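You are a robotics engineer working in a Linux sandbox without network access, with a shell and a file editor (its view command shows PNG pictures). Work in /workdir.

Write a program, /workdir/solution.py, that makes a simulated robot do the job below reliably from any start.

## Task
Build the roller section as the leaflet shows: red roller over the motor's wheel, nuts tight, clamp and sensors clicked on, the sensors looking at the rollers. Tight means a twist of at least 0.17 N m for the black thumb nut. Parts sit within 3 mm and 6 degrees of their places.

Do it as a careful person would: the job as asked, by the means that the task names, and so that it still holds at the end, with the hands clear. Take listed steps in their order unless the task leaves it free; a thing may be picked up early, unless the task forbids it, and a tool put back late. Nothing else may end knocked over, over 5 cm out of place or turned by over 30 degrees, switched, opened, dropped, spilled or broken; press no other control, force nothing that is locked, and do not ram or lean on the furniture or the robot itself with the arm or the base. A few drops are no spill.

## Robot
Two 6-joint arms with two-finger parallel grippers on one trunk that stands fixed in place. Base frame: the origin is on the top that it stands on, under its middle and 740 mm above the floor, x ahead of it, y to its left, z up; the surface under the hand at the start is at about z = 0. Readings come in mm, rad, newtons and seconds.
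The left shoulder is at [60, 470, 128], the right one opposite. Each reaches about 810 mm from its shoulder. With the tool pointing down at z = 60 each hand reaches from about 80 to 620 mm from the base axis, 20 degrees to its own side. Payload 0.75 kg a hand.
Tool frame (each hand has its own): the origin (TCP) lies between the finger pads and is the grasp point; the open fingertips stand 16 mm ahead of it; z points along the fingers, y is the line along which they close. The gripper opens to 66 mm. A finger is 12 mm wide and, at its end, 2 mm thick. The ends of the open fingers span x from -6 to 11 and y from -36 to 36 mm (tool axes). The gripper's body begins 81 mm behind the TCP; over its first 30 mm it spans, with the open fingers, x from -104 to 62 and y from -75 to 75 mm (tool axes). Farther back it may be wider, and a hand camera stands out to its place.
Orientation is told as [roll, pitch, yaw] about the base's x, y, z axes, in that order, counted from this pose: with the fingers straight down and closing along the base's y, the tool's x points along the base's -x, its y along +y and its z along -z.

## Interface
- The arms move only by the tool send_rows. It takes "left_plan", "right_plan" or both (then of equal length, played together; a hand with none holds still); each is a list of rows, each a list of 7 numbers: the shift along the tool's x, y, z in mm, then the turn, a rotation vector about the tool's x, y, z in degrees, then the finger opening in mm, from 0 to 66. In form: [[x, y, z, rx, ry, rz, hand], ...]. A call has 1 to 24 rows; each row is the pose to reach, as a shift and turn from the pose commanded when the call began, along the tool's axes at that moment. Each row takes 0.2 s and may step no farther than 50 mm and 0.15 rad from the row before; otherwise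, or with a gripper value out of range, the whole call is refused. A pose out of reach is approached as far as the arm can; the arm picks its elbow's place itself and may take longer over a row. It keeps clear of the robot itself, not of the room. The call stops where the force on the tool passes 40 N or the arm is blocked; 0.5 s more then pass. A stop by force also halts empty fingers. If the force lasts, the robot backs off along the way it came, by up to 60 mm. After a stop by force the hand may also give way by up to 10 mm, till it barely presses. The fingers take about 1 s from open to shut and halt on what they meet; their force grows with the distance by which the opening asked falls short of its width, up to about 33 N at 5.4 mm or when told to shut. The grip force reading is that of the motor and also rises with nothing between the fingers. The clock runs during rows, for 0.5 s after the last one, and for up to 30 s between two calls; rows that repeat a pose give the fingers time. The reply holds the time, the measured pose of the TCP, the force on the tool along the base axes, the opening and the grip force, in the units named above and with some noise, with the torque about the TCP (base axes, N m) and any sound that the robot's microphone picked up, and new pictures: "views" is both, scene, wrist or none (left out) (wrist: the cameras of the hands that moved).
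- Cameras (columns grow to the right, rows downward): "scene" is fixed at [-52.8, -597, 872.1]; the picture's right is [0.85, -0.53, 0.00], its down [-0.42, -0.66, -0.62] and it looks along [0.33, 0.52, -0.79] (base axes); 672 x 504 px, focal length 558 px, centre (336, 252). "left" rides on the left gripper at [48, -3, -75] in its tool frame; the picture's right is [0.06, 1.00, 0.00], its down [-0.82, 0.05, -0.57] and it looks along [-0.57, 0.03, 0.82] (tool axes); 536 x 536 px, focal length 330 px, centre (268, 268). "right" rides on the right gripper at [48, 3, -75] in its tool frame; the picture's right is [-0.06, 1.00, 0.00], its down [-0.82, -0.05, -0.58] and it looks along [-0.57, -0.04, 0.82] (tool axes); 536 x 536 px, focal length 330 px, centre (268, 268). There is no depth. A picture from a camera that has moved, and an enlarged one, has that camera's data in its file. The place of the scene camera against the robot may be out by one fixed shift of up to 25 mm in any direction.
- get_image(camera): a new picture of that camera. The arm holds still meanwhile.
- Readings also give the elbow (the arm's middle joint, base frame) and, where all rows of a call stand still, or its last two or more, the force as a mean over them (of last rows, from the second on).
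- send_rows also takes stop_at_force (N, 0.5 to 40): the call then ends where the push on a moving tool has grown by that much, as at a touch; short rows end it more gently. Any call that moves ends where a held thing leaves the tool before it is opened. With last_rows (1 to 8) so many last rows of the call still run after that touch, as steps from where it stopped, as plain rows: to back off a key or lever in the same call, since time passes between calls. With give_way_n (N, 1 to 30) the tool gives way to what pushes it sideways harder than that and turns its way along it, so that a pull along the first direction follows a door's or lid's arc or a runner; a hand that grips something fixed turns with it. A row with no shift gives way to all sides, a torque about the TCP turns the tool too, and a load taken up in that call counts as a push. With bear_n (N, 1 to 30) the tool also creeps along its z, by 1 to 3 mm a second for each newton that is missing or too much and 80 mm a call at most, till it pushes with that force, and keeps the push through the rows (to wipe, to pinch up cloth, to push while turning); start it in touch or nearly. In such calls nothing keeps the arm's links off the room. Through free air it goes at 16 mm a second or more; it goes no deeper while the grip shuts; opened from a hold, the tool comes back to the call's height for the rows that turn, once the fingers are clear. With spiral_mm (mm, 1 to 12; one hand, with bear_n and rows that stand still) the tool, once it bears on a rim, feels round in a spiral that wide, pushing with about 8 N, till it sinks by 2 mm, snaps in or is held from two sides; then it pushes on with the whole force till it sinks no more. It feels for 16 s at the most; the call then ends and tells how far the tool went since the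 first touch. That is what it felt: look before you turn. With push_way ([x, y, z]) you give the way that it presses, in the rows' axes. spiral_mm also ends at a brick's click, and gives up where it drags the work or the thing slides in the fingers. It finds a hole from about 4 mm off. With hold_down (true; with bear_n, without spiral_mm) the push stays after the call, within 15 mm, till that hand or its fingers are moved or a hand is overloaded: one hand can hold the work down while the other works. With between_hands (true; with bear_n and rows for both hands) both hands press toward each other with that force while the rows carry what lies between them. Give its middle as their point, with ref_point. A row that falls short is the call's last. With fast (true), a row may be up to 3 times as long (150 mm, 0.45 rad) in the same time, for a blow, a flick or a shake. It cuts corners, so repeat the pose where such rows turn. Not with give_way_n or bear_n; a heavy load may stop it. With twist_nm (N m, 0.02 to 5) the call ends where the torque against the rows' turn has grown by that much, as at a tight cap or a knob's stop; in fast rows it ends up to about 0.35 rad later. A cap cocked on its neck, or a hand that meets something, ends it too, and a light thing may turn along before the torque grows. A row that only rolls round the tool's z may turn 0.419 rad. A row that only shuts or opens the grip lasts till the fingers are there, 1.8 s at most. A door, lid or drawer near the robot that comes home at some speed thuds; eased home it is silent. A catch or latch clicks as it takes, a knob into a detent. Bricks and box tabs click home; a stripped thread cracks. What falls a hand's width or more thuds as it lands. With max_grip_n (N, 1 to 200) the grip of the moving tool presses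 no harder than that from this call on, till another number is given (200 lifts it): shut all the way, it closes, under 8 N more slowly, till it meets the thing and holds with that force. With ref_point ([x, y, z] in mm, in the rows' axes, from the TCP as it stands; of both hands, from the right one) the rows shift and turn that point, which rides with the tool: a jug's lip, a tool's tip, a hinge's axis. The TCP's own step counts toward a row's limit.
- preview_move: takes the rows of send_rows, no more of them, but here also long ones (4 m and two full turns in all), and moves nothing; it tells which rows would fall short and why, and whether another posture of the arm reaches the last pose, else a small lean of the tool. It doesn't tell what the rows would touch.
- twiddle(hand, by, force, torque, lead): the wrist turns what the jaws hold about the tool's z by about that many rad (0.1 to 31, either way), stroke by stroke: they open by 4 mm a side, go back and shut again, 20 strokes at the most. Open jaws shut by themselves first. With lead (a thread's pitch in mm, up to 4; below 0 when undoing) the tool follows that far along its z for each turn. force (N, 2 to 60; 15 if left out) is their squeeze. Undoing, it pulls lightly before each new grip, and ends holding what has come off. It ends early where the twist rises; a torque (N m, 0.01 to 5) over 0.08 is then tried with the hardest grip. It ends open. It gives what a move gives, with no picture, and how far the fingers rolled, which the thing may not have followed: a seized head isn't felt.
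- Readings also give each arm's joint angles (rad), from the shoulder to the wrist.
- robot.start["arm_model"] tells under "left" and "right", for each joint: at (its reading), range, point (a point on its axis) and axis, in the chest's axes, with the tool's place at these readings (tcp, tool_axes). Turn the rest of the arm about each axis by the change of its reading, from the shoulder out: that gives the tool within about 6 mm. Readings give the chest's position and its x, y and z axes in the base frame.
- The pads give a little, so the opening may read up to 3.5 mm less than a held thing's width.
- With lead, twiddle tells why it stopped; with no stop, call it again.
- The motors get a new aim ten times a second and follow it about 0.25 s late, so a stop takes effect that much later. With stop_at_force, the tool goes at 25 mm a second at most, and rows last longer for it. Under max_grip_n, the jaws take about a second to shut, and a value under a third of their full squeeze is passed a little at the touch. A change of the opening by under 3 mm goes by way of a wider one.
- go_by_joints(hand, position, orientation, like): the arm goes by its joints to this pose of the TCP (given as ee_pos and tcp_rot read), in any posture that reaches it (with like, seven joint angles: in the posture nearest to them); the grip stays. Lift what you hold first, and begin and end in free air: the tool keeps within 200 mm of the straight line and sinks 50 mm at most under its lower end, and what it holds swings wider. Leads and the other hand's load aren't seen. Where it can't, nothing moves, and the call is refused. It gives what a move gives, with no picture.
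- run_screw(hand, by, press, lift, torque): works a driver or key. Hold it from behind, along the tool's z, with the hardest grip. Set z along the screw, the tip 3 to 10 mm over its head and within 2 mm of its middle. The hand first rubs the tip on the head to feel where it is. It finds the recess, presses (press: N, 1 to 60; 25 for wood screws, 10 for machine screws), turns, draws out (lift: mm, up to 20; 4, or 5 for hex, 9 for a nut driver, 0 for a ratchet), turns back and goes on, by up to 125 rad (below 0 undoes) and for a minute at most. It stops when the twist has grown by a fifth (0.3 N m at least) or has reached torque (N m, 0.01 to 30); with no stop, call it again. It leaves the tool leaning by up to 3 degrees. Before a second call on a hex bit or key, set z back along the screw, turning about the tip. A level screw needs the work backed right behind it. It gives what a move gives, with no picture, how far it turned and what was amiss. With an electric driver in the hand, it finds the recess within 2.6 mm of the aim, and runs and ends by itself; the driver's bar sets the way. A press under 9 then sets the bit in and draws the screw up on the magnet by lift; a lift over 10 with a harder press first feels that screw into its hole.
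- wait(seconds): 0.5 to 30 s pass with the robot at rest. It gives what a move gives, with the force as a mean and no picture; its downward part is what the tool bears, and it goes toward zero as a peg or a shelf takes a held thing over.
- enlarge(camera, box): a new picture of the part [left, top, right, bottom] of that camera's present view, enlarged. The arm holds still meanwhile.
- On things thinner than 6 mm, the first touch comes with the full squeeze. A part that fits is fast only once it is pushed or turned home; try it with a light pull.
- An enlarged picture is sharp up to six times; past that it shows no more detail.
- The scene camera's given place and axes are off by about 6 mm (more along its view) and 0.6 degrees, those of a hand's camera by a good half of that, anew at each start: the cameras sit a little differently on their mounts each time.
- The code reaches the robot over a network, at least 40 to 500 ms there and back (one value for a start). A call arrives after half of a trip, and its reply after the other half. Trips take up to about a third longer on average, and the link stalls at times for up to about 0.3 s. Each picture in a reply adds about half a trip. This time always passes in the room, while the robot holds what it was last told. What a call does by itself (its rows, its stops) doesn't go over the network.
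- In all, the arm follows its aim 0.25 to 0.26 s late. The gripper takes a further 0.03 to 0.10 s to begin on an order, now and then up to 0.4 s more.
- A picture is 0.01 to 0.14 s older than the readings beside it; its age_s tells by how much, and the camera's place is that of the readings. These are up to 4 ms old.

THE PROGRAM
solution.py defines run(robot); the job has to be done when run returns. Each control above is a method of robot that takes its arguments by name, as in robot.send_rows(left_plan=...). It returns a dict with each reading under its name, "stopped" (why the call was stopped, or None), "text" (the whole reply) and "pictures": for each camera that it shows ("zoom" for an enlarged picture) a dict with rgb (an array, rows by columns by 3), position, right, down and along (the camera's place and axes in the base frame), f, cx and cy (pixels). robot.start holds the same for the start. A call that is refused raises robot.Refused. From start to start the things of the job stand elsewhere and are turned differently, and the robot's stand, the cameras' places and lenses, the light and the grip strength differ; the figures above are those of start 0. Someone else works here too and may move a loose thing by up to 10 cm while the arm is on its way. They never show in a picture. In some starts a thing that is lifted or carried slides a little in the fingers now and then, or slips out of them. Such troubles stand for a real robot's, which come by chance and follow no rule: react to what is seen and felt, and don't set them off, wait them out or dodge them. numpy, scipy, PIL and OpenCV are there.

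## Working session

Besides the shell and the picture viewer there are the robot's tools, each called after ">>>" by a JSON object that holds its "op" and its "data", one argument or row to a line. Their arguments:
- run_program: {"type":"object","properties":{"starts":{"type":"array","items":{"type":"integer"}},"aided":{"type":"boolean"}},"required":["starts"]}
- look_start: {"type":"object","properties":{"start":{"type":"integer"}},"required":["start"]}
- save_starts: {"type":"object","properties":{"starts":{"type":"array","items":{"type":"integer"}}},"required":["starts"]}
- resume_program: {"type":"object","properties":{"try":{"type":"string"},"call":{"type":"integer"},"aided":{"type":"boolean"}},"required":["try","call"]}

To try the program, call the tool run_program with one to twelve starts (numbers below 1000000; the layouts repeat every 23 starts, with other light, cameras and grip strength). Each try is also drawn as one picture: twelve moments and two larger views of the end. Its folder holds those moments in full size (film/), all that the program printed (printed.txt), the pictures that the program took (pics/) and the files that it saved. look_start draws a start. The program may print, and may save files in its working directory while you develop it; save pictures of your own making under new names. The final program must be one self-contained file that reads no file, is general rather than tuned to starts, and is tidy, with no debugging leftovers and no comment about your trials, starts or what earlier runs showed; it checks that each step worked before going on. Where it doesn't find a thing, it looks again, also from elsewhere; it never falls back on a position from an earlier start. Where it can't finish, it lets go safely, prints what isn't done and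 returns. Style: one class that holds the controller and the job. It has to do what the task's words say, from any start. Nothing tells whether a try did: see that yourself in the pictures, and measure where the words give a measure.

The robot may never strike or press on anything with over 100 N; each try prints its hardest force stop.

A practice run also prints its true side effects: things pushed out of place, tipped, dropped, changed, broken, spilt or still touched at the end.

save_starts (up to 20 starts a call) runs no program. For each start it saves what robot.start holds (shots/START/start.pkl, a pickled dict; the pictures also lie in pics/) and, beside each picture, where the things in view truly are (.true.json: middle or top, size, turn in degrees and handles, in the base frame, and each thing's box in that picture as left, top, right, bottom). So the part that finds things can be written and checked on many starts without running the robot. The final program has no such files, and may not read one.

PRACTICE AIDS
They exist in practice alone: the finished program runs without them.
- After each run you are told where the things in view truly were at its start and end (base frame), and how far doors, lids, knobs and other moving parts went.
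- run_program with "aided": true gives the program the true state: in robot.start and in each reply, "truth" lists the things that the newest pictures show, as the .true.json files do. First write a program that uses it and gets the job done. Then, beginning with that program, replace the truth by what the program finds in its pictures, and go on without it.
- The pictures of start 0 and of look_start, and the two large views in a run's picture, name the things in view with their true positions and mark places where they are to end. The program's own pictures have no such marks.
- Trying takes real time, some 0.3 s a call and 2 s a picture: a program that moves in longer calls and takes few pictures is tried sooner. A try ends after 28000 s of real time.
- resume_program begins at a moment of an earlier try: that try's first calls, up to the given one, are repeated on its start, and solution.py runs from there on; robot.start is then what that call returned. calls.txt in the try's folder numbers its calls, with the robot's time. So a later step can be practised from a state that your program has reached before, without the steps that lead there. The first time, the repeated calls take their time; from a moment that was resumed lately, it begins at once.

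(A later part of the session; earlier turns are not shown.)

```bash
cd /workdir; diff -u src_027/ab_models.py src/ab_models.py; diff -u src_027/bb_spot.py src/bb_spot.py; diff -u src_027/c1_belief.py src/c1_belief.py; diff -u src_027/c2_move.py src/c2_move.py
```

```text
--- src_027/ab_models.py	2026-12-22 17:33:52.931858126 +0000
+++ src/ab_models.py	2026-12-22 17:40:16.180545572 +0000
@@ -84,17 +84,30 @@
     return shape(solids)
 
 
-def grasps(tip, across, width, leans=(0,), spins=(0,), pad=3.0):
+def grasps(tip, across, width, leans=(0,), spins=(0,), pad=3.0, play=12.0):
     """Poses of the tool on a part: the fingertips go to tip and close along the axis across, on this width.
 
-    The hand may lean about the closing line, and spin about the y of a round part.
+    The hand may lean about the closing line, and spin about the y of a round part. It comes down wider by the play.
     """
-    return [Bag(width=width, T=turned(y=spin) @ pose(tip + UP * 5 * abs(np.sin(np.radians(lean))))
+    return [Bag(width=width, play=play, T=turned(y=spin) @ pose(tip + UP * 5 * abs(np.sin(np.radians(lean))))
                 @ turned(y=lean, z=flip + 90 * (across == "x")) @ pose(turn=TOOL_DOWN) @ pose((-pad, 0, -FINGERTIP[2])))
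             for flip in (0, 180) for lean in leans for spin in spins]
 
 
-def kind(solids, paint, count, period, holds, rim, pegs=(0, 0), spins=(0,), rests=(0.0,), spares=(), click=False):
+def fall(model, tipped, rights, shifts):
+    """How a part lies when it has tipped about its x, and grasps on it, told as if it had tipped by quarter turns.
+
+    The shifts put it down as it lay. The rights put it down nearly a quarter turn back; it rocks the rest of the way.
+    """
+    lie, back = (turned(x=angle) for angle in (tipped, 10 + 90 * (tipped > 135)))
+    lie, back = (raised(T, -put(T, model.corners)[:, 2].min()) for T in (lie, back))
+    laying = lambda grasp, T: Bag(**vars(grasp) | dict(T=turned(x=-90 * round(tipped / 90)) @ grasp.T, lays=T))
+    return Bag(lie=lie, rights=[laying(grasp, back) for grasp in rights if grasp.T[1, 2] > 0],
+               shifts=[laying(grasp, lie) for grasp in shifts])
+
+
+def kind(solids, paint, count, period, holds, rim, pegs=(0, 0), spins=(0,), rests=(0.0,), spares=(), click=False,
+         falls=()):
     """What the job needs to know about one kind of part.
 
     paint: the colour to look for; period: the turn after which it looks the same; spins: the same about its y;
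@@ -102,14 +115,17 @@
     rests: the heights at which it may lie; spares: grasps for when the usual holds are awkward.
     The open fingers may come down off centre by one of the asides.
     """
-    turns = [turned(y=spin, z=yaw) for yaw in range(0, 360, period) for spin in spins]
-    return Bag(model=shape(solids), paint=PAINT[paint], count=count, period=period, grasps=holds, turns=turns, rim=rim,
+    model, turns = shape(solids), [turned(y=spin, z=yaw) for yaw in range(0, 360, period) for spin in spins]
+    return Bag(model=model, paint=PAINT[paint], count=count, period=period, grasps=holds, turns=turns, rim=rim,
                pegs=np.outer((-1, 1), np.r_[pegs, 0.0]), rests=rests, spares=spares, click=click,
-               asides=(0, 4.5, -4.5) + (9.5, -9.5) * (len(spins) > 1))
+               falls=[fall(model, *how) for how in falls], asides=(0, 4.5, -4.5) + (9.5, -9.5) * (len(spins) > 1))
 
 
 def frame_kind(paint):
-    return kind(frame_solids(paint), paint, 1, 180, grasps((0, 0, 40), "y", 8, TILTS), 17, (160, 0))
+    """A frame on its side is stood up by the tooth between its middle slots, and shifted by the edge of its foot."""
+    tooth = grasps((0, -55.8, -4), "x", 31, (19, -19, 27, -27), play=2.8)
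+    return kind(frame_solids(paint), paint, 1, 180, grasps((0, 0, 40), "y", 8, TILTS), 17, (160, 0),
+                falls=[(98.3, tooth, grasps((0, -2.75, 4.5), "y", 5.5))])
 
 
 def roller_kind(paint, count):
@@ -118,6 +134,8 @@
 
 
 FINGERTIP = np.array([3.0, 0.0, 16.0])
+PALM = np.array([(x, y, z) for x in (-104, -78, -52, -25, 25, 62) for y in range(-75, 76, 25) for z in (-78, -115, -150)
+                 if min(abs(x), abs(y)) < 30])  # points on the gripper's body
 TILTS = (0, -8, 8, -16, 16, -24, 24, -32, 32)
 PLATE = kind(plate_solids(), "plate", 1, 360, [], 0, rests=(PLATE_TOP,))
 TRAY = shape([box("tray", -25, 25, -42, 42, 0, 3.9)])
@@ -137,7 +155,9 @@
                   spares=[grasp for grasp in grasps((13, 0, 9), "y", 24, TILTS) if grasp.T[0, 2] < -0.1]),
     "steel roller": roller_kind("steel", 5),
     "nut": kind(nut_solids(), "black", 4, 30, grasps((0, 0, 8), "y", 24, pad=0.5), 11.5,
-                spares=grasps((0, 0, 7), "y", 24, TILTS[3:7])),
+                spares=grasps((0, 0, 7), "y", 24, TILTS[3:7]),
+                falls=[(tipped, grasps((0, y + 3, z), "x", 24, (35, -35)), grasps((0, y, z), "x", 24))
+                       for tipped, y, z in ((90, -9.5, -7), (180, 0, -13))]),
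 }
 
 # The leaflet's steps: the part, its seat on the plate, and the frames that carry it.
@@ -171,8 +191,6 @@
     """Points on the outside of the gripper, in the tool's axes."""
     finger = [(x, s * (opening / 2 + y), z) for s in (-1, 1) for z in np.linspace(16, -50, 9)
               for x in (7.8 + 0.23 * (16 - z), 3, -2.1 - 0.33 * (16 - z)) for y in (0.5, 2 + 0.36 * (16 - z))]
-    body = [(x, y, z) for x in (-104, -78, -52, -25, 25, 62) for y in range(-75, 76, 25) for z in (-78, -115, -150)
-            if min(abs(x), abs(y)) < 30]
-    return np.array(finger + body)
+    return np.vstack([finger, PALM])
 
 
--- src_027/bb_spot.py	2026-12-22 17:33:52.931780796 +0000
+++ src/bb_spot.py	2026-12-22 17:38:20.402416013 +0000
@@ -81,8 +81,11 @@
     return best
 
 
-def spot(picture, camera, alike, scene, kind):
-    """Rough poses of the things of this kind in a picture, the likeliest first; scene is what is known already."""
+def spot(picture, camera, alike, scene, kind, lost=()):
+    """Rough poses of the things of this kind in a picture, the likeliest first.
+
+    The scene is what is known already. Near the places where one was lost, it may have fallen over.
+    """
     free = uncovered(picture, scene)
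     patch = np.sort(np.ptp(np.vstack([s.corners for s in kind.model.solids if s.paint == kind.paint]), axis=0))
     extent = np.sort(np.ptp(kind.model.corners, axis=0))
@@ -95,11 +98,14 @@
         area *= (2 * put(inv(camera), at)[2] / picture.f) ** 2
         if not (on_table(at) and 0.08 * patch[1] * patch[2] < area < 3 * extent[1] * extent[2]):
             continue
-        for rest in kind.rests:
-            lies = [flat(0, 0, rest, yaw) for yaw in np.arange(0, kind.period, yaw_step)]
+        rests = [(flat(0, 0, rest), kind.period) for rest in kind.rests]
+        if any(length(at[:2] - place[:2]) < 200 for place in lost):
+            rests += [(turned(z=yaw) @ fall.lie, 180) for fall in kind.falls for yaw in (0, 180)]
+        for rest, period in rests:
+            lies = [turned(z=yaw) @ rest for yaw in np.arange(0, period, yaw_step)]
             score, T, near = match_outline(picture, camera, alike, free, kind, pixel, lies)
             if score > -0.1:
-                lies = [flat(0, 0, rest, yaw_of(T) + k * yaw_step / 2) for k in (-2, -1, 0, 1, 2)]
+                lies = [turned(z=k * yaw_step / 2) @ T for k in (-2, -1, 0, 1, 2)]
                 found.append(match_outline(picture, camera, alike, free, kind, near, lies)[:2])
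     return [T for score, T in sorted(found, key=lambda hit: -hit[0]) if score > 0]
 
--- src_027/c1_belief.py	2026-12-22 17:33:52.933632286 +0000
+++ src/c1_belief.py	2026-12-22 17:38:20.400572703 +0000
@@ -7,7 +7,8 @@
 SLACK = spread(0.6, 0.15)  # what the arm's model leaves unexplained
 SLIP = spread((4, 0.7, 4), (2, 10, 2))  # how a part may slide in the fingers
 GRIP = spread(0.3, (1.0, 1.0, 0.5))  # how a part may settle in the fingers as it is lifted
-WIDE, PLAY, GAP = 66.0, 12.0, 3.5  # the widest opening, that to spare around a part, the height of the last look
+WIDE, GAP = 66.0, 3.5  # the widest opening, and the height over a seat's rim from which the last look is taken
+LEAN, STEEP = 37, 62  # how far the hand may lean (degrees): as a rule, and to stand a fallen part up
 STROKE, TIGHT = np.radians(92), 0.23  # how far a nut is turned at a time, and the twist (N m) that it has to take
 NEAR = 230.0  # within this distance a picture tells for sure whether a part is there
 TRIES = 7
--- src_027/c2_move.py	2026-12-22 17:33:52.934421466 +0000
+++ src/c2_move.py	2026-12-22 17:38:20.406687893 +0000
@@ -186,7 +186,7 @@
     def headroom(self, arm, A, B):
         """The height at which the tool, with what it holds, clears everything between two poses."""
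         points = np.array([(x, s * (max(arm.width, arm.opening) / 2 + y), z)
-                           for s in (-1, 0, 1) for x, y, z in ((3, 2, 16), (-12, 14, -15), (15, 14, -15))])
+                           for s in (-1, 0, 1) for x, y, z in ((3, 2, 16), (-12, 14, -15), (15, 14, -15))] + [*PALM])
         if arm.held:
             points = np.vstack([points, put(arm.held.T, arm.held.kind.model.rows[::20, :3])])
         relief, need = self.relief(), 0.0
```

```bash
cd /workdir; cat src/c3_find.py; cat src/experiments.py
```

```text
    # ------------------------------------------------------------ finding things
    def see_fingers(self, arm, picture):
        """The fingers' edges tell where the camera sits on the hand."""
        return self.observe(arm, picture, arm.tool, 0.65)

    def find_plate(self):
        """Finds the plate, at first or after it has been lost from sight."""
        arm, plate, last = self.arms[0], self.plate, self.plate.T
        near = [flat(x, y) @ last for x, y in ((0, 0), (20, 0), (-20, 0), (0, 20), (0, -20)) if plate.known]
        for at in ((300, 30, 0), (300, 130, 0), (300, -40, 0), (200, 30, 0), (400, 100, 0)):
            if not self.view(arm, np.array(at, float), 330, -10):
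                continue
            picture = self.look(arm)
            for T in near + spot(picture, self.where(arm.camera), likeness(picture), self.scene(arm)[:1], PLATE)[:3]:
                self.restart(plate, None, T, spread((60, 60, 0.1), (0.02, 0.02, 10)))
                if self.observe(arm, picture, plate, 0.75, spread(8, 3)):
                    self.middle = self.middle if plate.known else plate.T[1, 3]
                    plate.known, plate.astray = True, False
                    return
            plate.T = last
        raise RuntimeError("the plate wasn't found")

    def calibrate(self, arm):
        """Looks at the plate from several sides, which shows the arm's errors."""
        good = 0
        for along, distance, yaw, pitch, lean in ((40, 300, 10, 0, 0), (90, 210, 25, -5, -15), (110, 190, 0, 15, 10),
                                                  (60, 200, 90, 0, 0), (80, 230, 120, -20, 0), (90, 190, -60, 0, 0),
                                                  (130, 170, -90, 0, 15), (20, 170, 10, 0, -15)):
            at = put(self.where(self.plate), (-arm.sign * along, 0, 0))
            if self.view(arm, at, distance, -arm.sign * yaw, (pitch, pitch - 10, pitch + 10), arm.sign * lean):
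                picture = self.look(arm)
                if good in (0, 4):
                    self.see_fingers(arm, picture)
                good += self.observe(arm, picture, self.plate, 0.7)
        if good < 4:
            raise RuntimeError(f"the {arm.side} camera doesn't make out the plate")

    def lay(self, part, T):
        """Takes a part to lie loose at about this pose. One that has gone astray may lie on something, and askew."""
        up, turn = (4, (5, 5, 12)) if part.astray else (0.3 + np.ptp(part.kind.rests) / 3, (0.2, 0.2, 5))
        level, along = 4 + 6 * part.astray, np.ptp(part.kind.model.corners, axis=0) * (0.05, 0.05, 0)
        self.restart(part, None, T, level_spread(T, (level, level, up), turn) + spread(along, 0))
        part.known = True

    def in_sight(self, arm, picture, part):
        T = self.relative(part, arm.camera)[0]
        return in_sight(picture, part.kind.model, T, self.scene(arm, part))

    def taken(self, kind, T):
        """Whether a part of this kind at this pose would be where a known one is."""
        points = put(T, kind.model.rows[::10, :3])
        return any((clearance(part.kind.model.solids, put(inv(self.where(part)), points)) < 3).mean() > 0.25
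                   for part in self.parts if part.known)

    def over_plate(self, T):
        x, y, z = put(inv(self.plate.T), T[:3, 3])
        return abs(x) < 185 and -60 < y < 80 and z > -5

    def cradles(self, name):
        """The places in the tray where a steel roller may lie, going by the red one."""
        reds = self.loose("red roller") if name == "steel roller" else []
        return [flat(*red.T[:2, 3], ON_TRAY, yaw_of(red.T)) @ T for red in reds for T in CRADLES]

    def hunches(self, part):
        """Where a part may lie that its colour doesn't give away: on the tray, or on the plate where it was lost."""
        below = flat(*part.T[:2, 3], PLATE_TOP + part.kind.rests[-1], yaw_of(part.T))
        around = [flat(x, y) @ below for x in range(-40, 41, 20) for y in range(-40, 41, 20)]
        return self.cradles(part.name) + [T for T in [part.T] + around if part.astray and self.over_plate(T)]

    def try_out(self, arm, picture, part, T):
        """By how much a picture bears out that a part lies at about this pose, and the pose that fits best."""
        trial = Bag(**vars(part))
        self.lay(trial, T)
        barred = self.taken(part.kind, T) or clearance(self.keep_off(), T[None, :3, 3])[0] < 0
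        if barred or self.in_sight(arm, picture, trial) < 0.75:
            return 0.0, T
        found = self.measure(arm, picture, trial)
        seen = self.where(arm.camera) @ found.T
        margin = found.support * (found.count > 8) - (0.52 if found.count > 50 and found.T[2, 3] < NEAR else 0.62)
        if part.astray:
            return margin * np.exp(-abs(seen[2, 3] - T[2, 3]) / 6), seen
        return margin, flat(*seen[:2, 3], T[2, 3], yaw_of(seen))

    def notice(self, arm, picture, names):
        """Adds the missing parts of these kinds that a picture shows; for a single kind it looks harder."""
        alike = functools.cache(lambda sense: sense(picture))
        for name, sense in itertools.product(names, (likeness, oddness) if len(names) == 1 else (likeness,)):
            missing = sorted(self.missing([name]), key=lambda part: part.astray)
            if missing:
                lost = [part.T[:3, 3] for part in missing if part.astray]
                guesses = spot(picture, self.where(arm.camera), alike(sense), self.scene(arm), KINDS[name], lost)
                guesses += self.hunches(missing[-1]) if sense is likeness else []
                fits = [self.try_out(arm, picture, missing[-1], T) for T in guesses]
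                for margin, T in sorted(fits, key=lambda found: -found[0]):
                    if missing and margin > 0 and not self.taken(KINDS[name], T):
                        self.lay(missing.pop(), T)

    def review(self, arm, picture):
        """Forgets the loose parts that a picture should show from near by but doesn't, and looks for them."""
        for part in self.loose():
            if self.relative(part, arm.camera)[0][2, 3] < NEAR and self.in_sight(arm, picture, part) > 0.75:
                self.lay(part, part.T)
                part.known = self.observe(arm, picture, part, 0.44)
        self.notice(arm, picture, KINDS)

    def face(self, arm, picture, part):
        """Of the two ways round that a part may lie, takes the one that the picture bears out better."""
        lies, supports = [part.T, part.T @ turned(z=180)], []
        for T in lies:
            self.lay(part, T)
            supports.append(self.measure(arm, picture, part).support)
        self.lay(part, lies[np.argmax(supports)])

    def search(self, names, places, distance=320):
        """Looks at one place after the other, until all parts of these kinds are known."""
        for x, y, yaw in places:
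            if not self.missing(names):
                break
            arm = self.arms[int(y < 0)]
            if self.view(arm, np.array([x, y, 0.0]), distance, -arm.sign * yaw):
                picture = self.look(arm)
                self.observe(arm, picture, self.plate, 0.75)
                self.notice(arm, picture, names)

    def seek(self, name):
        """Looks for the missing parts of a kind where they were last; if none is at hand, wherever they may be."""
        for part in self.missing([name]):
            for yaw, distance in ((0, 320), (60, 210)) if part.T[0, 3] else ():
                self.search([name], [(*part.T[:2, 3], yaw)], distance)
        likely = [((*T[:2, 3], 30), 210) for T in self.cradles(name)]
        for place, distance in likely + [((x, sign * y, yaw), 320) for sign in (-1, 1) for x, y, yaw in PLACES]:
            if not self.loose(name):
                self.search([name], [place], distance)
        if not self.loose(name):
            raise RuntimeError(f"no {name} is found")
        for part in self.loose(name):
            if part.astray and part.kind.falls and not self.over_plate(part.T):  # a close look tells how it lies
                part.known = False
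                self.search([name], [(*part.T[:2, 3], yaw) for yaw in (0, 60)], 190)
                part.known = True

    def survey(self):
        for sign in (-1, 1):
            self.search(KINDS, [(x, sign * y, yaw) for x, y, yaw in PLACES[:4]])
        self.search(KINDS, [(x, sign * y, yaw) for sign in (1, -1) for x, y, yaw in PLACES[4:]])

def steps(job, *which):
    if not job.plate.known:
        job.prepare(); job.attempt(job.find_plate)
        for arm in job.arms: job.attempt(job.calibrate, arm)
        job.attempt(job.survey)
    for k in [k for w in which for k in range(int(w.split('-')[0]), int(w.split('-')[-1]) + 1)]:
        job.done = k
        name, seat, carriers = STEPS[k]
        if any(p.seat is None for p in job.parts if p.name in carriers): continue
        try: job.attempt(job.mount, *STEPS[k]); print(k, end=' ')
        except RuntimeError as e:
            say('FAILED', k, e); print('[%d FAILED]' % k, end=' '); job.attempt(job.recover)
    job.attempt(job.withdraw)
    job.done += 1
    pickle.dump({a: b for a, b in vars(job).items() if a not in ('robot', 'reply')}, open('state_%d.pkl' % job.done, 'wb'))


def after_drop(job, name, side, *which):
    job.read(job.robot.start)
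    for arm in job.arms: arm.aim = job.tool_reading(job.reply, arm.side); arm.parked = False; arm.opening = 40
    arm = job.arms[side == 'right']
    part = min(job.loose(name.replace('_', ' ')), key=lambda p: length(p.T[:2, 3] - job.where(arm.tool)[:2, 3]))
    part.T = pose(job.where(arm.tool)[:3, 3], part.T[:3, :3]); job.lose(part)
    for arm in job.arms: job.start_afresh(arm, 10)
    steps(job, *which)


def falls(job, *trials):
    global TRIES
    job.prepare(); job.attempt(job.find_plate)
    for arm in job.arms: job.attempt(job.calibrate, arm)
    job.attempt(job.survey)
    TRIES = 3
    say('==== surveyed', job.robot.n)
    trials = [t for t in ' '.join(trials).split('/')]
    trials = trials[int(os.getcwd().split('start')[-1]) % len(trials)].split()
    for trial in trials:
        name, angle, *front = trial.split(':'); name = name.replace('_', ' '); angle = float(angle)
        say('==== trial', trial, job.robot.n)
        kind = KINDS[name]
        lie = lambda a: raised(turned(x=a), -put(turned(x=a), kind.model.corners)[:, 2].min())
        try:
            if 'frame' in name:
                k = 2 + (name[0] == 'p')
                seat = job.plate.T @ STEPS[k][1]
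                arm = job.attempt(job.fetch, name, seat); part = arm.held
                home = flat(150, 30 * arm.sign) if front else part.homes[0]
                job.set_down(arm, flat(home[0, 3], home[1, 3], 0, wrap(yaw_of(job.where(part)) + 90, 180) - 90) @ lie(-angle) @ turned(z=180 * (yaw_of(job.where(part)) > 0)))
                say('==== tipped', job.robot.n)
                job.done = k
                job.attempt(job.mount, *STEPS[k])
            else:
                part = job.loose(name)[0]
                others = [p for p in job.loose(name) if p is not part]
                for p in others: p.parent = job.plate; p.T = inv(job.plate.T) @ p.T
                for stage in range(1 + (angle > 100)):
                    if stage: job.seek(name)
                    holds = [Bag(**vars(g) | dict(T=turned(x=-90 * stage) @ g.T, lays=lie(80 + 90 * stage))) for g in grasps((0, -11 * stage, 6 - 13 * stage), 'x', 24, (35, -35)) if g.T[1, 2] < 0]
                    ways = [w for turn in (kind.turns if not stage else [np.eye(4)]) for w in job.carries(part, part.T @ turn, holds)[:1] if vars(w).update(turn=turn) is None]
                    way = min(ways, key=lambda w: w.cost)
                    if not job.approach(way): raise RuntimeError('approach')
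                    job.pick(way); job.set_down(way.arm, way.spot)
                say('==== tipped', job.robot.n)
                arm = job.attempt(job.fetch, name, job.plate.T @ STEPS[4][1])
                for p in others: job.attach(p, None)
                job.set_down(arm, part.homes[0])
            print(trial, 'ok', end='; ')
        except RuntimeError as e:
            say('FAILED', trial, e); print(trial, 'FAILED', e, end='; '); job.attempt(job.recover)
    job.attempt(job.withdraw)
```

```bash
cd /workdir; cat src/c4_job.py
```

```text
    # ------------------------------------------------------------ choosing a way
    def obstacles(self, near, but, radius=160):
        """The solids that a hand at this point has to keep off."""
        placed = [(node.kind.model, self.where(node)) for node in self.things() if node is not but]
        placed = [(model, T) for model, T in placed if length(T[:2, 3] - near[:2]) < radius + 200]
        solids = [moved(s, T) for model, T in placed for s in model.solids] + self.keep_off()
        return [s for s in solids if length(np.clip(near, s.corners.min(0), s.corners.max(0))[:2] - near[:2]) < radius]

    def strain(self, arm, T, kind, lean):
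        """How awkward it is for an arm to have the tool at this pose and above it, and its joint readings there."""
        tilt = np.degrees(np.arccos(np.clip(-T[2, 2], -1, 1)))
        high = raised(T, max(45, 75 + np.ptp(kind.model.corners[:, 2]) - T[2, 3]))
        stretch = length(put(high, (0, 0, -200)) - arm.chain.point[SHOULDER])
        if tilt > lean or stretch > 640 or put(T, PALM)[:, 2].min() < 10:
            return np.inf, None
        q = self.reaches(arm, T)
        above = None if q is None else self.reaches(arm, high, 0.4)
        if above is None or kind is KINDS["nut"] and abs(q[ROLL]) > arm.chain.limits[ROLL, 1] - 0.6 * STROKE:
            return np.inf, None
        gaps = self.wall_gap(arm, 0.6 * q + 0.4 * above), clearance(self.keep_off(), put(high, hand_points(WIDE))).min()
        failed = [between(T, F) for side, F in self.mishaps if side == arm.side]
        failed = sum(4 * np.exp(-(length(off[3:]) / 0.3) ** 2) for off in failed if length(off[:2]) < 45)
        return tilt / 20 + 0.2 * q[ROLL] ** 2 + 8 * max(0, 1.25 - q[ELBOW]) ** 2 + sum(map(cramp, gaps)) + failed, q

    def effort(self, arm, T, kind, grasp, obstacles, asides=(0,), lean=LEAN):
        """The strain of a pose together with its lack of room, for the best of these shifts of the open fingers."""
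        (strain, q), options = self.strain(arm, T, kind, lean), [(np.inf, 0)]
        for aside in asides if strain < np.inf else ():
            room = clearance(obstacles, put(T, hand_points(grasp.width + grasp.play) + (0, aside, 0))).min()
            foot = self.foot_gap(arm, q, grasp.width + grasp.play, aside)
            options.append((strain + cramp(1.6 * room) + cramp(foot) + abs(aside) / 3, aside))
            if min(room, foot) > 3:
                break
        return min(options)

    def takes(self, parts, spare=False):
        """The ways to grip these loose parts, with their usual grasps or with their spare ones."""
        found = []
        for part in parts:
            kind, obstacles, efforts = part.kind, self.obstacles(part.T[:3, 3], part), {}
            for arm, grasp, turn in itertools.product(self.arms, kind.spares if spare else kind.grasps, kind.turns):
                T = part.T @ turn @ grasp.T
                if abs((turn @ grasp.T)[2, 1]) > 0.01:
                    continue
                key = (arm.side, grasp.width, *T.round(2).ravel())
                if key not in efforts:
                    efforts[key] = self.effort(arm, T, kind, grasp, obstacles, kind.asides)
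                cost, aside = efforts[key]
                if cost < np.inf:
                    found.append(Bag(cost=cost + spare, spare=spare, arm=arm, part=part, turn=turn, grasp=grasp,
                                     aside=aside, spot=None))
        return found

    def best_way(self, takes, seat):
        """Of these ways to grip, the best one for taking the part on to a seat, or None."""
        efforts, best = {}, None
        obstacles = takes and self.obstacles(seat[:3, 3], takes[0].part)
        for take in sorted(takes, key=lambda take: take.cost):
            if best and take.cost > best.cost:
                break
            key, grasp = (take.arm.side, id(take.grasp)), take.grasp
            if key not in efforts:
                efforts[key] = self.effort(take.arm, seat @ grasp.T, take.part.kind, grasp, obstacles)[0]
            if take.cost + efforts[key] < (best.cost if best else np.inf):
                best = Bag(**vars(take) | dict(cost=take.cost + efforts[key]))
        return best

    def free_spots(self, part, tipped=None):
        """For each place in front of the plate, the roomiest first: the poses in which a part can lie there."""
        kind, size = part.kind, length(part.kind.model.corners[:, :2]).max()
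        lie, period = (flat(0, 0, kind.rests[-1]), kind.period) if tipped is None else (tipped, 360)
        obstacles = self.obstacles(np.array([165.0, 0, 0]), part, 300)
        places = np.array([(x, y, 8.0) for y in (0, 30, -30, 60, -60) for x in (165, 135, 195)])
        for x, y, _ in places[np.argsort(-np.minimum(35, clearance(obstacles, places) - size), kind="stable")]:
            spots = [flat(x, y, 0, yaw) @ lie for yaw in range(-90, period - 90, 30)]
            yield [T for T in spots if clearance(obstacles, put(T, kind.model.rows[::10, :3])).min() > 10]

    def relays(self, takes, seat):
        """Ways to put a part down in front of the plate, where a hand can take it on to its seat."""
        found = []
        for spots in self.free_spots(takes[0].part):
            for spot in spots:
                way = self.best_way(takes, spot)
                onward = way and self.best_way(self.takes([Bag(kind=way.part.kind, T=spot)]), seat)
                if onward:
                    way.cost, way.spot = way.cost + onward.cost + 4, spot
                    found.append(way)
            if found:
                break
        return found

    def carries(self, part, T, holds):
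        """Ways to lift a part that has fallen over and lies at T, and to put it down in front of the plate."""
        found = []
        for arm, grasp in itertools.product(self.arms, holds):
            effort = lambda at: self.effort(arm, at @ grasp.T, part.kind, grasp, self.obstacles(at[:3, 3], part),
                                            lean=STEEP)[0]
            cost = effort(T)
            for spot in itertools.chain(*self.free_spots(part, grasp.lays)) if cost < np.inf else ():
                swing = abs(wrap(yaw_of(spot) - yaw_of(T)))
                if swing < 100:
                    found.append(Bag(cost=cost + effort(spot) + swing / 60, arm=arm, part=part, turn=np.eye(4),
                                     grasp=grasp, aside=0, spot=spot))
        return sorted((way for way in found if way.cost < np.inf), key=lambda way: way.cost)

    def rightings(self, part):
        """Ways to stand a fallen part up or, unless one is easy, to shift it to where that can be done."""
        found = []
        for fall in (fall for fall in part.kind.falls if fall.lie[2, :3] @ part.T[2, :3] > 0.9):
            found += self.carries(part, part.T, fall.rights)[:1]
            for way in self.carries(part, part.T, fall.shifts)[:10]:
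                if any(other.cost < 8 + 5 * (other.grasp.lays is fall.lie) for other in found):
                    break
                for onward in self.carries(part, way.spot, fall.rights)[:1]:
                    found.append(Bag(**vars(way) | dict(cost=way.cost + onward.cost + 1)))
        return found

    def choose(self, parts, seat):
        takes = self.takes(parts)
        if all(take.cost > 3.5 for take in takes):
            takes += self.takes(parts, spare=True)
        direct = [take for take in takes if not (take.spare and take.part.name == "nut")]  # a nut is turned upright
        ways = [way for way in [self.best_way(direct, seat)] if way]
        if takes and (not ways or ways[0].cost > 8):
            ways += self.relays(takes, seat)
        ways = ways or [way for part in parts for way in self.rightings(part)]
        if not ways:
            for part in parts:
                part.known = False
            raise RuntimeError(f"the {parts[0].name} is out of reach")
        return min(ways, key=lambda way: way.cost)

    # ------------------------------------------------------------ handling parts
    def approach(self, way):
        """Brings the fingers to a loose part. False if it no longer lies where it was seen."""
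        arm, part, grasp = way.arm, way.part, way.grasp
        kind, seen = part.kind, part.T @ way.turn
        self.lay(part, seen)
        goal = lambda height: raised(self.where(part) @ grasp.T @ pose((0, way.aside, 0)), height)
        top = put(seen, kind.model.corners)[:, 2].max() - put(goal(0), FINGERTIP)[2]
        narrow = grasp.width + grasp.play
        arm.opening = WIDE if self.foot_gap(arm, self.joints_for(arm, goal(0)), WIDE) > 10 else narrow
        self.travel(arm, goal(top + 35))
        picture = self.look(arm)
        if kind.period == 360:
            self.face(arm, picture, part)
        self.review(arm, picture)
        part.known = part.known and self.observe(arm, picture, part, 0.44)
        if not part.known or (np.abs(between(seen, part.T)) > (20, 20, 20, 0.3, 0.3, 0.3)).any():
            return False
        arm.opening = narrow
        for height in (top + 5, 0):
            self.move(arm, goal(height), pace=15)
            if not self.observe(arm, self.look(arm), part, 0.35):
                self.move(arm, goal(top + 35), pace=15)
                return False
        self.servo(arm, goal(0), tolerance=0.7)
        return True

    def pick(self, way):
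        """Grips the part between the fingers and lifts it a little."""
        arm, part = way.arm, way.part
        arm.held, arm.grasp = part, way.grasp
        if not (part.astray or self.over_plate(part.T)):
            part.homes.append(part.T)
        self.set_fingers(arm, 0)
        if not self.grips(arm):
            raise RuntimeError(f"the {part.name} isn't gripped as it should be")
        tool = self.where(arm.tool)
        part.T = pose(tool[:3, 1] * (tool[:3, 1] @ (tool - part.T)[:3, 3])) @ part.T
        self.loosen(part, level_spread(part.T, (1.2, 1.2, 0.1), (0.3, 0.3, 2)))
        self.observe(arm, self.look(arm), part, 0.4)
        self.attach(part, arm.tool)
        part.astray = False
        self.loosen(part, self.in_fingers(part, GRIP))
        for T in self.way_out(arm, self.where(part)):
            self.move(arm, T, pace=10)

    def way_out(self, arm, T):
        """Tool poses that draw the held part, lying at T, out from under the edge of the arm's foot."""
        tool = T @ inv(arm.held.T)
        near = length(put(T, arm.held.kind.model.corners)[:, :2] - arm.foot[:2]).min()
        along = unit(tool[:3, 0] * (1, 1, 0))
        out = along * np.sign(along @ (tool[:3, 3] - arm.foot)) * min(30, 145 - near)
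        return [raised(tool, 8), pose(out) @ raised(tool, 9)] if near < 140 else []

    def grips(self, arm):
        return arm.opening == 0 and -4.5 < arm.width - arm.grasp.width < 2.5

    @staticmethod
    def in_fingers(part, cov):
        """A covariance that is told in the tool's axes, in those of the held part."""
        carry = adjoint(inv(part.T))
        return carry @ cov @ carry.T

    def track(self, arm, picture):
        """Measures how the held part sits in the fingers; a long slide takes more than one round."""
        slip = self.in_fingers(arm.held, SLIP)
        return any(self.follow(arm, picture, arm.held, slip) > least for least in (0.6, 0.5, 0.38))

    def see_plate(self, arm, picture, guides=()):
        if not any([self.observe(arm, picture, node) for node in (self.plate, *guides)]):
            self.plate.astray = True
            raise RuntimeError("the plate can't be made out")

    def sight(self, arm, guides):
        """Looks at the held part and at what it goes onto."""
        picture = self.look(arm)
        self.see_plate(arm, picture, guides)
        if not self.track(arm, picture):
            raise RuntimeError(f"the {arm.held.name} can't be made out in the fingers")

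    def seat_pose(self, kind, seat, guides):
        """Where a seat is in the base frame, given how the frames that carry it have come to sit."""
        pegs = put(seat, kind.pegs)
        if guides:
            nearest = [min(guides, key=lambda frame: abs(frame.seat[1, 3] - peg[1])) for peg in pegs]
            shifts = np.array([put(frame.T @ inv(frame.seat), peg) - peg for frame, peg in zip(nearest, pegs)])
            span = pegs[1] - pegs[0]
            yaw = np.degrees(np.cross(span, shifts[1] - shifts[0])[2] / (span @ span))
            seat = seat @ flat(*shifts.mean(0)[:2], 0, yaw)
        return self.where(self.plate) @ seat

    def insert(self, arm, seat, guides):
        """Lines the held part up over its seat and dips it, here and there if need be, till it goes in."""
        part, kind = arm.held, arm.held.kind
        aside = 4 * np.sign(seat[1, 3]) * ("frame" in part.name)
        goal = lambda height, y=0.0: self.seat_pose(kind, seat, guides) @ pose((0, y, height)) @ inv(part.T)
        heights = lambda: put(inv(self.seat_pose(kind, seat, guides)) @ self.where(part), kind.pegs)[:, 2]
        self.travel(arm, goal(kind.rim + 26, aside))
        self.sight(arm, guides)
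        if self.has_slid(arm):
            raise RuntimeError(f"the {part.name} has slid too far in the fingers")
        self.move(arm, goal(kind.rim + GAP + 2, aside), pace=12)
        for nudge in NUDGES:
            for _ in range(2):
                for _ in range(4):
                    if heights().min() < kind.rim + 1.5:
                        self.dip(arm, heights().min() - kind.rim - GAP - 0.5)
                self.sight(arm, guides)
                target = flat(*goal(0)[:2, :2] @ nudge) @ goal(kind.rim)
                far = length(between(self.where(arm.tool), target)[:2]) > 2
                self.servo(arm, target, put(part.T, kind.pegs), 0.35, GAP)
                if not far:
                    break
            for _ in range(2):
                if heights().mean() > kind.rim - 3:
                    self.dip(arm, heights().mean() - kind.rim + 4.5)
            self.touched(arm)
            self.sight(arm, guides)
            if heights().max() < kind.rim - 1.7:
                if part.name == "nut" or self.push_home(arm, goal(0), guides, heights):
                    return
                self.move(arm, goal(kind.rim + GAP + 1), pace=5, free=False)
            self.touched(arm)
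        raise RuntimeError(f"the {part.name} doesn't go onto its seat")

    def has_slid(self, arm):
        """Whether the held part sits so far off its grasp that it had better be gripped anew."""
        off = six(inv(arm.held.T @ arm.grasp.T))
        return length(off[:3]) > 6 or length(off[3:]) > np.radians(5 if arm.held.name == "nut" else 12)

    def touched(self, arm):
        """A touch may have bent the arm and shifted the held part a little."""
        self.loosen(arm.tool, SLACK / 4)
        self.loosen(arm.held, self.in_fingers(arm.held, SLIP / 400))

    def push_home(self, arm, goal, guides, heights):
        """Lowers a part that has entered its seat and presses it. True if it is down, or has clicked if it can."""
        self.clicked = False
        self.move(arm, goal, pace=5, free=False)
        for force in (18, 28) if arm.held.kind.click else (6,):
            self.press(arm, force)
            if self.clicked:
                break
        self.touched(arm)
        self.sight(arm, guides)
        return self.clicked if arm.held.kind.click else heights().max() < min(2.2, 0.3 * arm.held.kind.rim)

    def stroke(self, arm, steps):
        """Turns the gripped nut on, but stops after the step in which it resists. Returns the twist that it took.

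        Fingers that slip far round a tight nut would walk off it and drag the plate along.
        """
        for angle in np.diff(np.r_[0, np.linspace(0.23, STROKE, steps)]):
            twist = self.roll(arm, angle, 2)
            if twist > TIGHT:
                self.roll(arm, 0)
                break
        return twist

    def tighten(self, arm, nut):
        """Runs a nut down its stud, stroke by stroke as the frame leaves room, till it keeps taking the twist.

        Friction can feel like tightness, so an early resistance has to last longer.
        """
        hold = nut.seat @ flat(0, 0, 0.5, np.degrees(STROKE / 2)) @ arm.grasp.T
        arm.opening, twists = arm.grasp.width + 8, []
        self.travel(arm, raised(self.where(self.plate) @ hold, 30))
        self.see_plate(arm, self.look(arm))
        start = self.where(self.plate) @ hold
        while len(twists) < 45:
            for _ in range(2):
                if length(between(start, self.where(arm.tool))[:3] * (1, 1, 0.7)) > 1.3:
                    self.move(arm, start, pace=15)
            self.set_fingers(arm, 0)
            if not self.grips(arm):
                if not twists:
                    self.lose(nut)
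                raise RuntimeError("the fingers don't get hold of the nut")
            late = nut.strokes > 19
            twists.append(self.stroke(arm, 7 if late or twists and twists[-1] > TIGHT else 2))
            nut.strokes += 1
            if min(([0] + twists)[-3 if late else -6:]) > TIGHT:
                return self.release(arm)
            self.set_fingers(arm, arm.grasp.width + 8)
            self.roll(arm, between(start, self.where(arm.tool))[5])
        raise RuntimeError("the nut doesn't get tight")

    def release(self, arm):
        """Opens the fingers and lifts them clear of the part."""
        arm.held = None
        self.set_fingers(arm, arm.grasp.width + min(10, arm.grasp.play))
        self.move(arm, raised(self.where(arm.tool), 30), pace=10)

    def set_down(self, arm, spot):
        """Puts the held part on the table."""
        part = arm.held
        goal = lambda height: raised(spot, height) @ inv(part.T)
        self.travel(arm, raised((self.way_out(arm, spot) or [goal(9)])[-1], 16))
        self.track(arm, self.look(arm))
        self.move(arm, *self.way_out(arm, spot)[::-1], goal(-1), pace=5, free=False)
        self.lay(part, flat(*self.where(part)[:2, 3], spot[2, 3], yaw_of(self.where(part))))
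        if spot[2, 2] < 1:
            self.lose(part)
        self.release(arm)

    def lose(self, part, seen=False):
        """A part isn't where it should be; if it wasn't seen either, it has to be looked for."""
        self.attach(part, None)
        part.seat, part.astray, part.known = None, True, seen

    def inspect(self, arm, part):
        """Checks that a part sits in its place, if in doubt from more sides."""
        corners = part.kind.model.corners * ((0, 0, 1) if part.name == "nut" else 1)
        levers = length(np.cross(part.kind.model.corners[:, None], np.eye(3))).max(0)
        play = spread(0.6, np.degrees(0.5 / levers) + (0, 0, 10 * (part.name == "nut")))
        at, yaw = put(self.plate.T, part.seat[:3, 3]), yaw_of(self.where(arm.tool) @ pose(turn=TOOL_DOWN))
        arm.opening = WIDE
        self.move(arm, raised(self.where(arm.tool), 25))
        for swing in (90, 60, 120) if part.name == "motor" else (None, 45, -45):
            if swing is None or self.view(arm, at, 190, wrap(yaw + swing, 180)):
                picture = self.look(arm)
                self.observe(arm, picture, self.plate)
                self.restart(part, self.plate, part.seat, play)
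                seen = self.follow(arm, picture, part, 25 * play) > 0.5
                if seen and np.abs(put(part.T, corners) - put(part.seat, corners)).max() < 2.2:
                    return
        if part.name != "nut" or not seen:
            self.lose(part, seen)
        raise RuntimeError(f"the {part.name} doesn't sit right")

    def fetch(self, name, seat):
        """Gets a part of this kind into a hand that can take it to the seat, if need be by way of the table."""
        for _ in range(8):
            self.seek(name)
            way = self.choose([part for part in self.loose(name) if self.over_plate(part.T)] or self.loose(name), seat)
            if self.approach(way):
                self.pick(way)
                if way.spot is None:
                    return way.arm
                self.set_down(way.arm, way.spot)
        raise RuntimeError(f"the {name} can't be picked up")

    def place(self, name, seat, guides):
        """Puts a part of this kind on its seat and lets go of it."""
        arm = self.fetch(name, self.seat_pose(KINDS[name], seat, guides))
        part = arm.held
        self.insert(arm, seat, guides)
        self.attach(part, self.plate)
        part.seat, part.arm, part.strokes, arm.held = seat, arm, 0, None
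        if name == "nut":
            self.press(arm, 4)
            self.roll(arm, STROKE / 2, 2)
        self.release(arm)
        if part.kind.click and not self.clicked:
            self.lose(part, True)
            raise RuntimeError(f"the {name} has come loose")
        return part

    def mount(self, name, seat, carriers):
        """One step of the leaflet, or what is left of it after a failure."""
        if self.plate.astray:
            self.find_plate()
        part = next((part for part in self.parts if part.seat is seat), None)
        part = part or self.place(name, seat, [part for part in self.parts if part.name in carriers])
        if name == "nut":
            self.tighten(part.arm, part)
        self.inspect(part.arm, part)
        self.mishaps = []

    def recover(self):
        """After a failure: notes the pose, and puts down what a hand still holds or notes where it has lost it."""
        self.loosen(self.plate, spread((3, 3, 0), (0, 0, 0.7)))
        for arm in self.arms:
            part = arm.held
            slipped = part and part.parent is arm.tool and (not self.grips(arm) or self.has_slid(arm))
            if part and not (self.grips(arm) and part.parent is arm.tool):
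                self.lose(part)
                arm.held = None
            if arm.opening == 0 and not arm.held:
                self.release(arm)
            if not arm.parked:
                self.mishaps += [] if slipped else [(arm.side, self.where(arm.tool))]
                self.start_afresh(arm, 25)
            if arm.held:
                spots = [T for spots in itertools.islice(self.free_spots(part), 4) for T in spots] + part.homes
                self.set_down(arm, min(spots, key=lambda T: self.effort(
                    arm, T @ inv(part.T), part.kind, arm.grasp, self.obstacles(T[:3, 3], part))))

    def attempt(self, action, *arguments):
        """Tries something until it works, tidying up after each failure."""
        for count in range(TRIES):
            try:
                if count:
                    self.recover()
                return action(*arguments)
            except (RuntimeError, np.linalg.LinAlgError, self.robot.Refused) as trouble:
                if count == TRIES - 1:
                    raise RuntimeError(trouble) from None
                print(f"Trying again, as {trouble}.")

    def prepare(self):
        for arm in self.arms:
            self.see_fingers(arm, as_picture(self.robot.start["pictures"][arm.side]))
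            self.jump(arm, self.joints_for(arm, raised(self.where(arm.tool), 5)))

    def withdraw(self):
        for arm in self.arms:
            self.park(arm)

    def build(self):
        try:
            self.prepare()
            self.attempt(self.find_plate)
            for arm in self.arms:
                self.attempt(self.calibrate, arm)
            self.attempt(self.survey)
            for name, seat, carriers in STEPS:
                self.attempt(self.mount, name, seat, carriers)
                self.done += 1
            print("The roller section is built.")
        except RuntimeError as trouble:
            print(f"Stopped, as {trouble}. Not mounted:", ", ".join(name for name, _, _ in STEPS[self.done:]))
            with contextlib.suppress(RuntimeError):
                self.attempt(self.recover)
        with contextlib.suppress(RuntimeError):
            self.attempt(self.withdraw)


def run(robot):
    RollerSection(robot).build()
```

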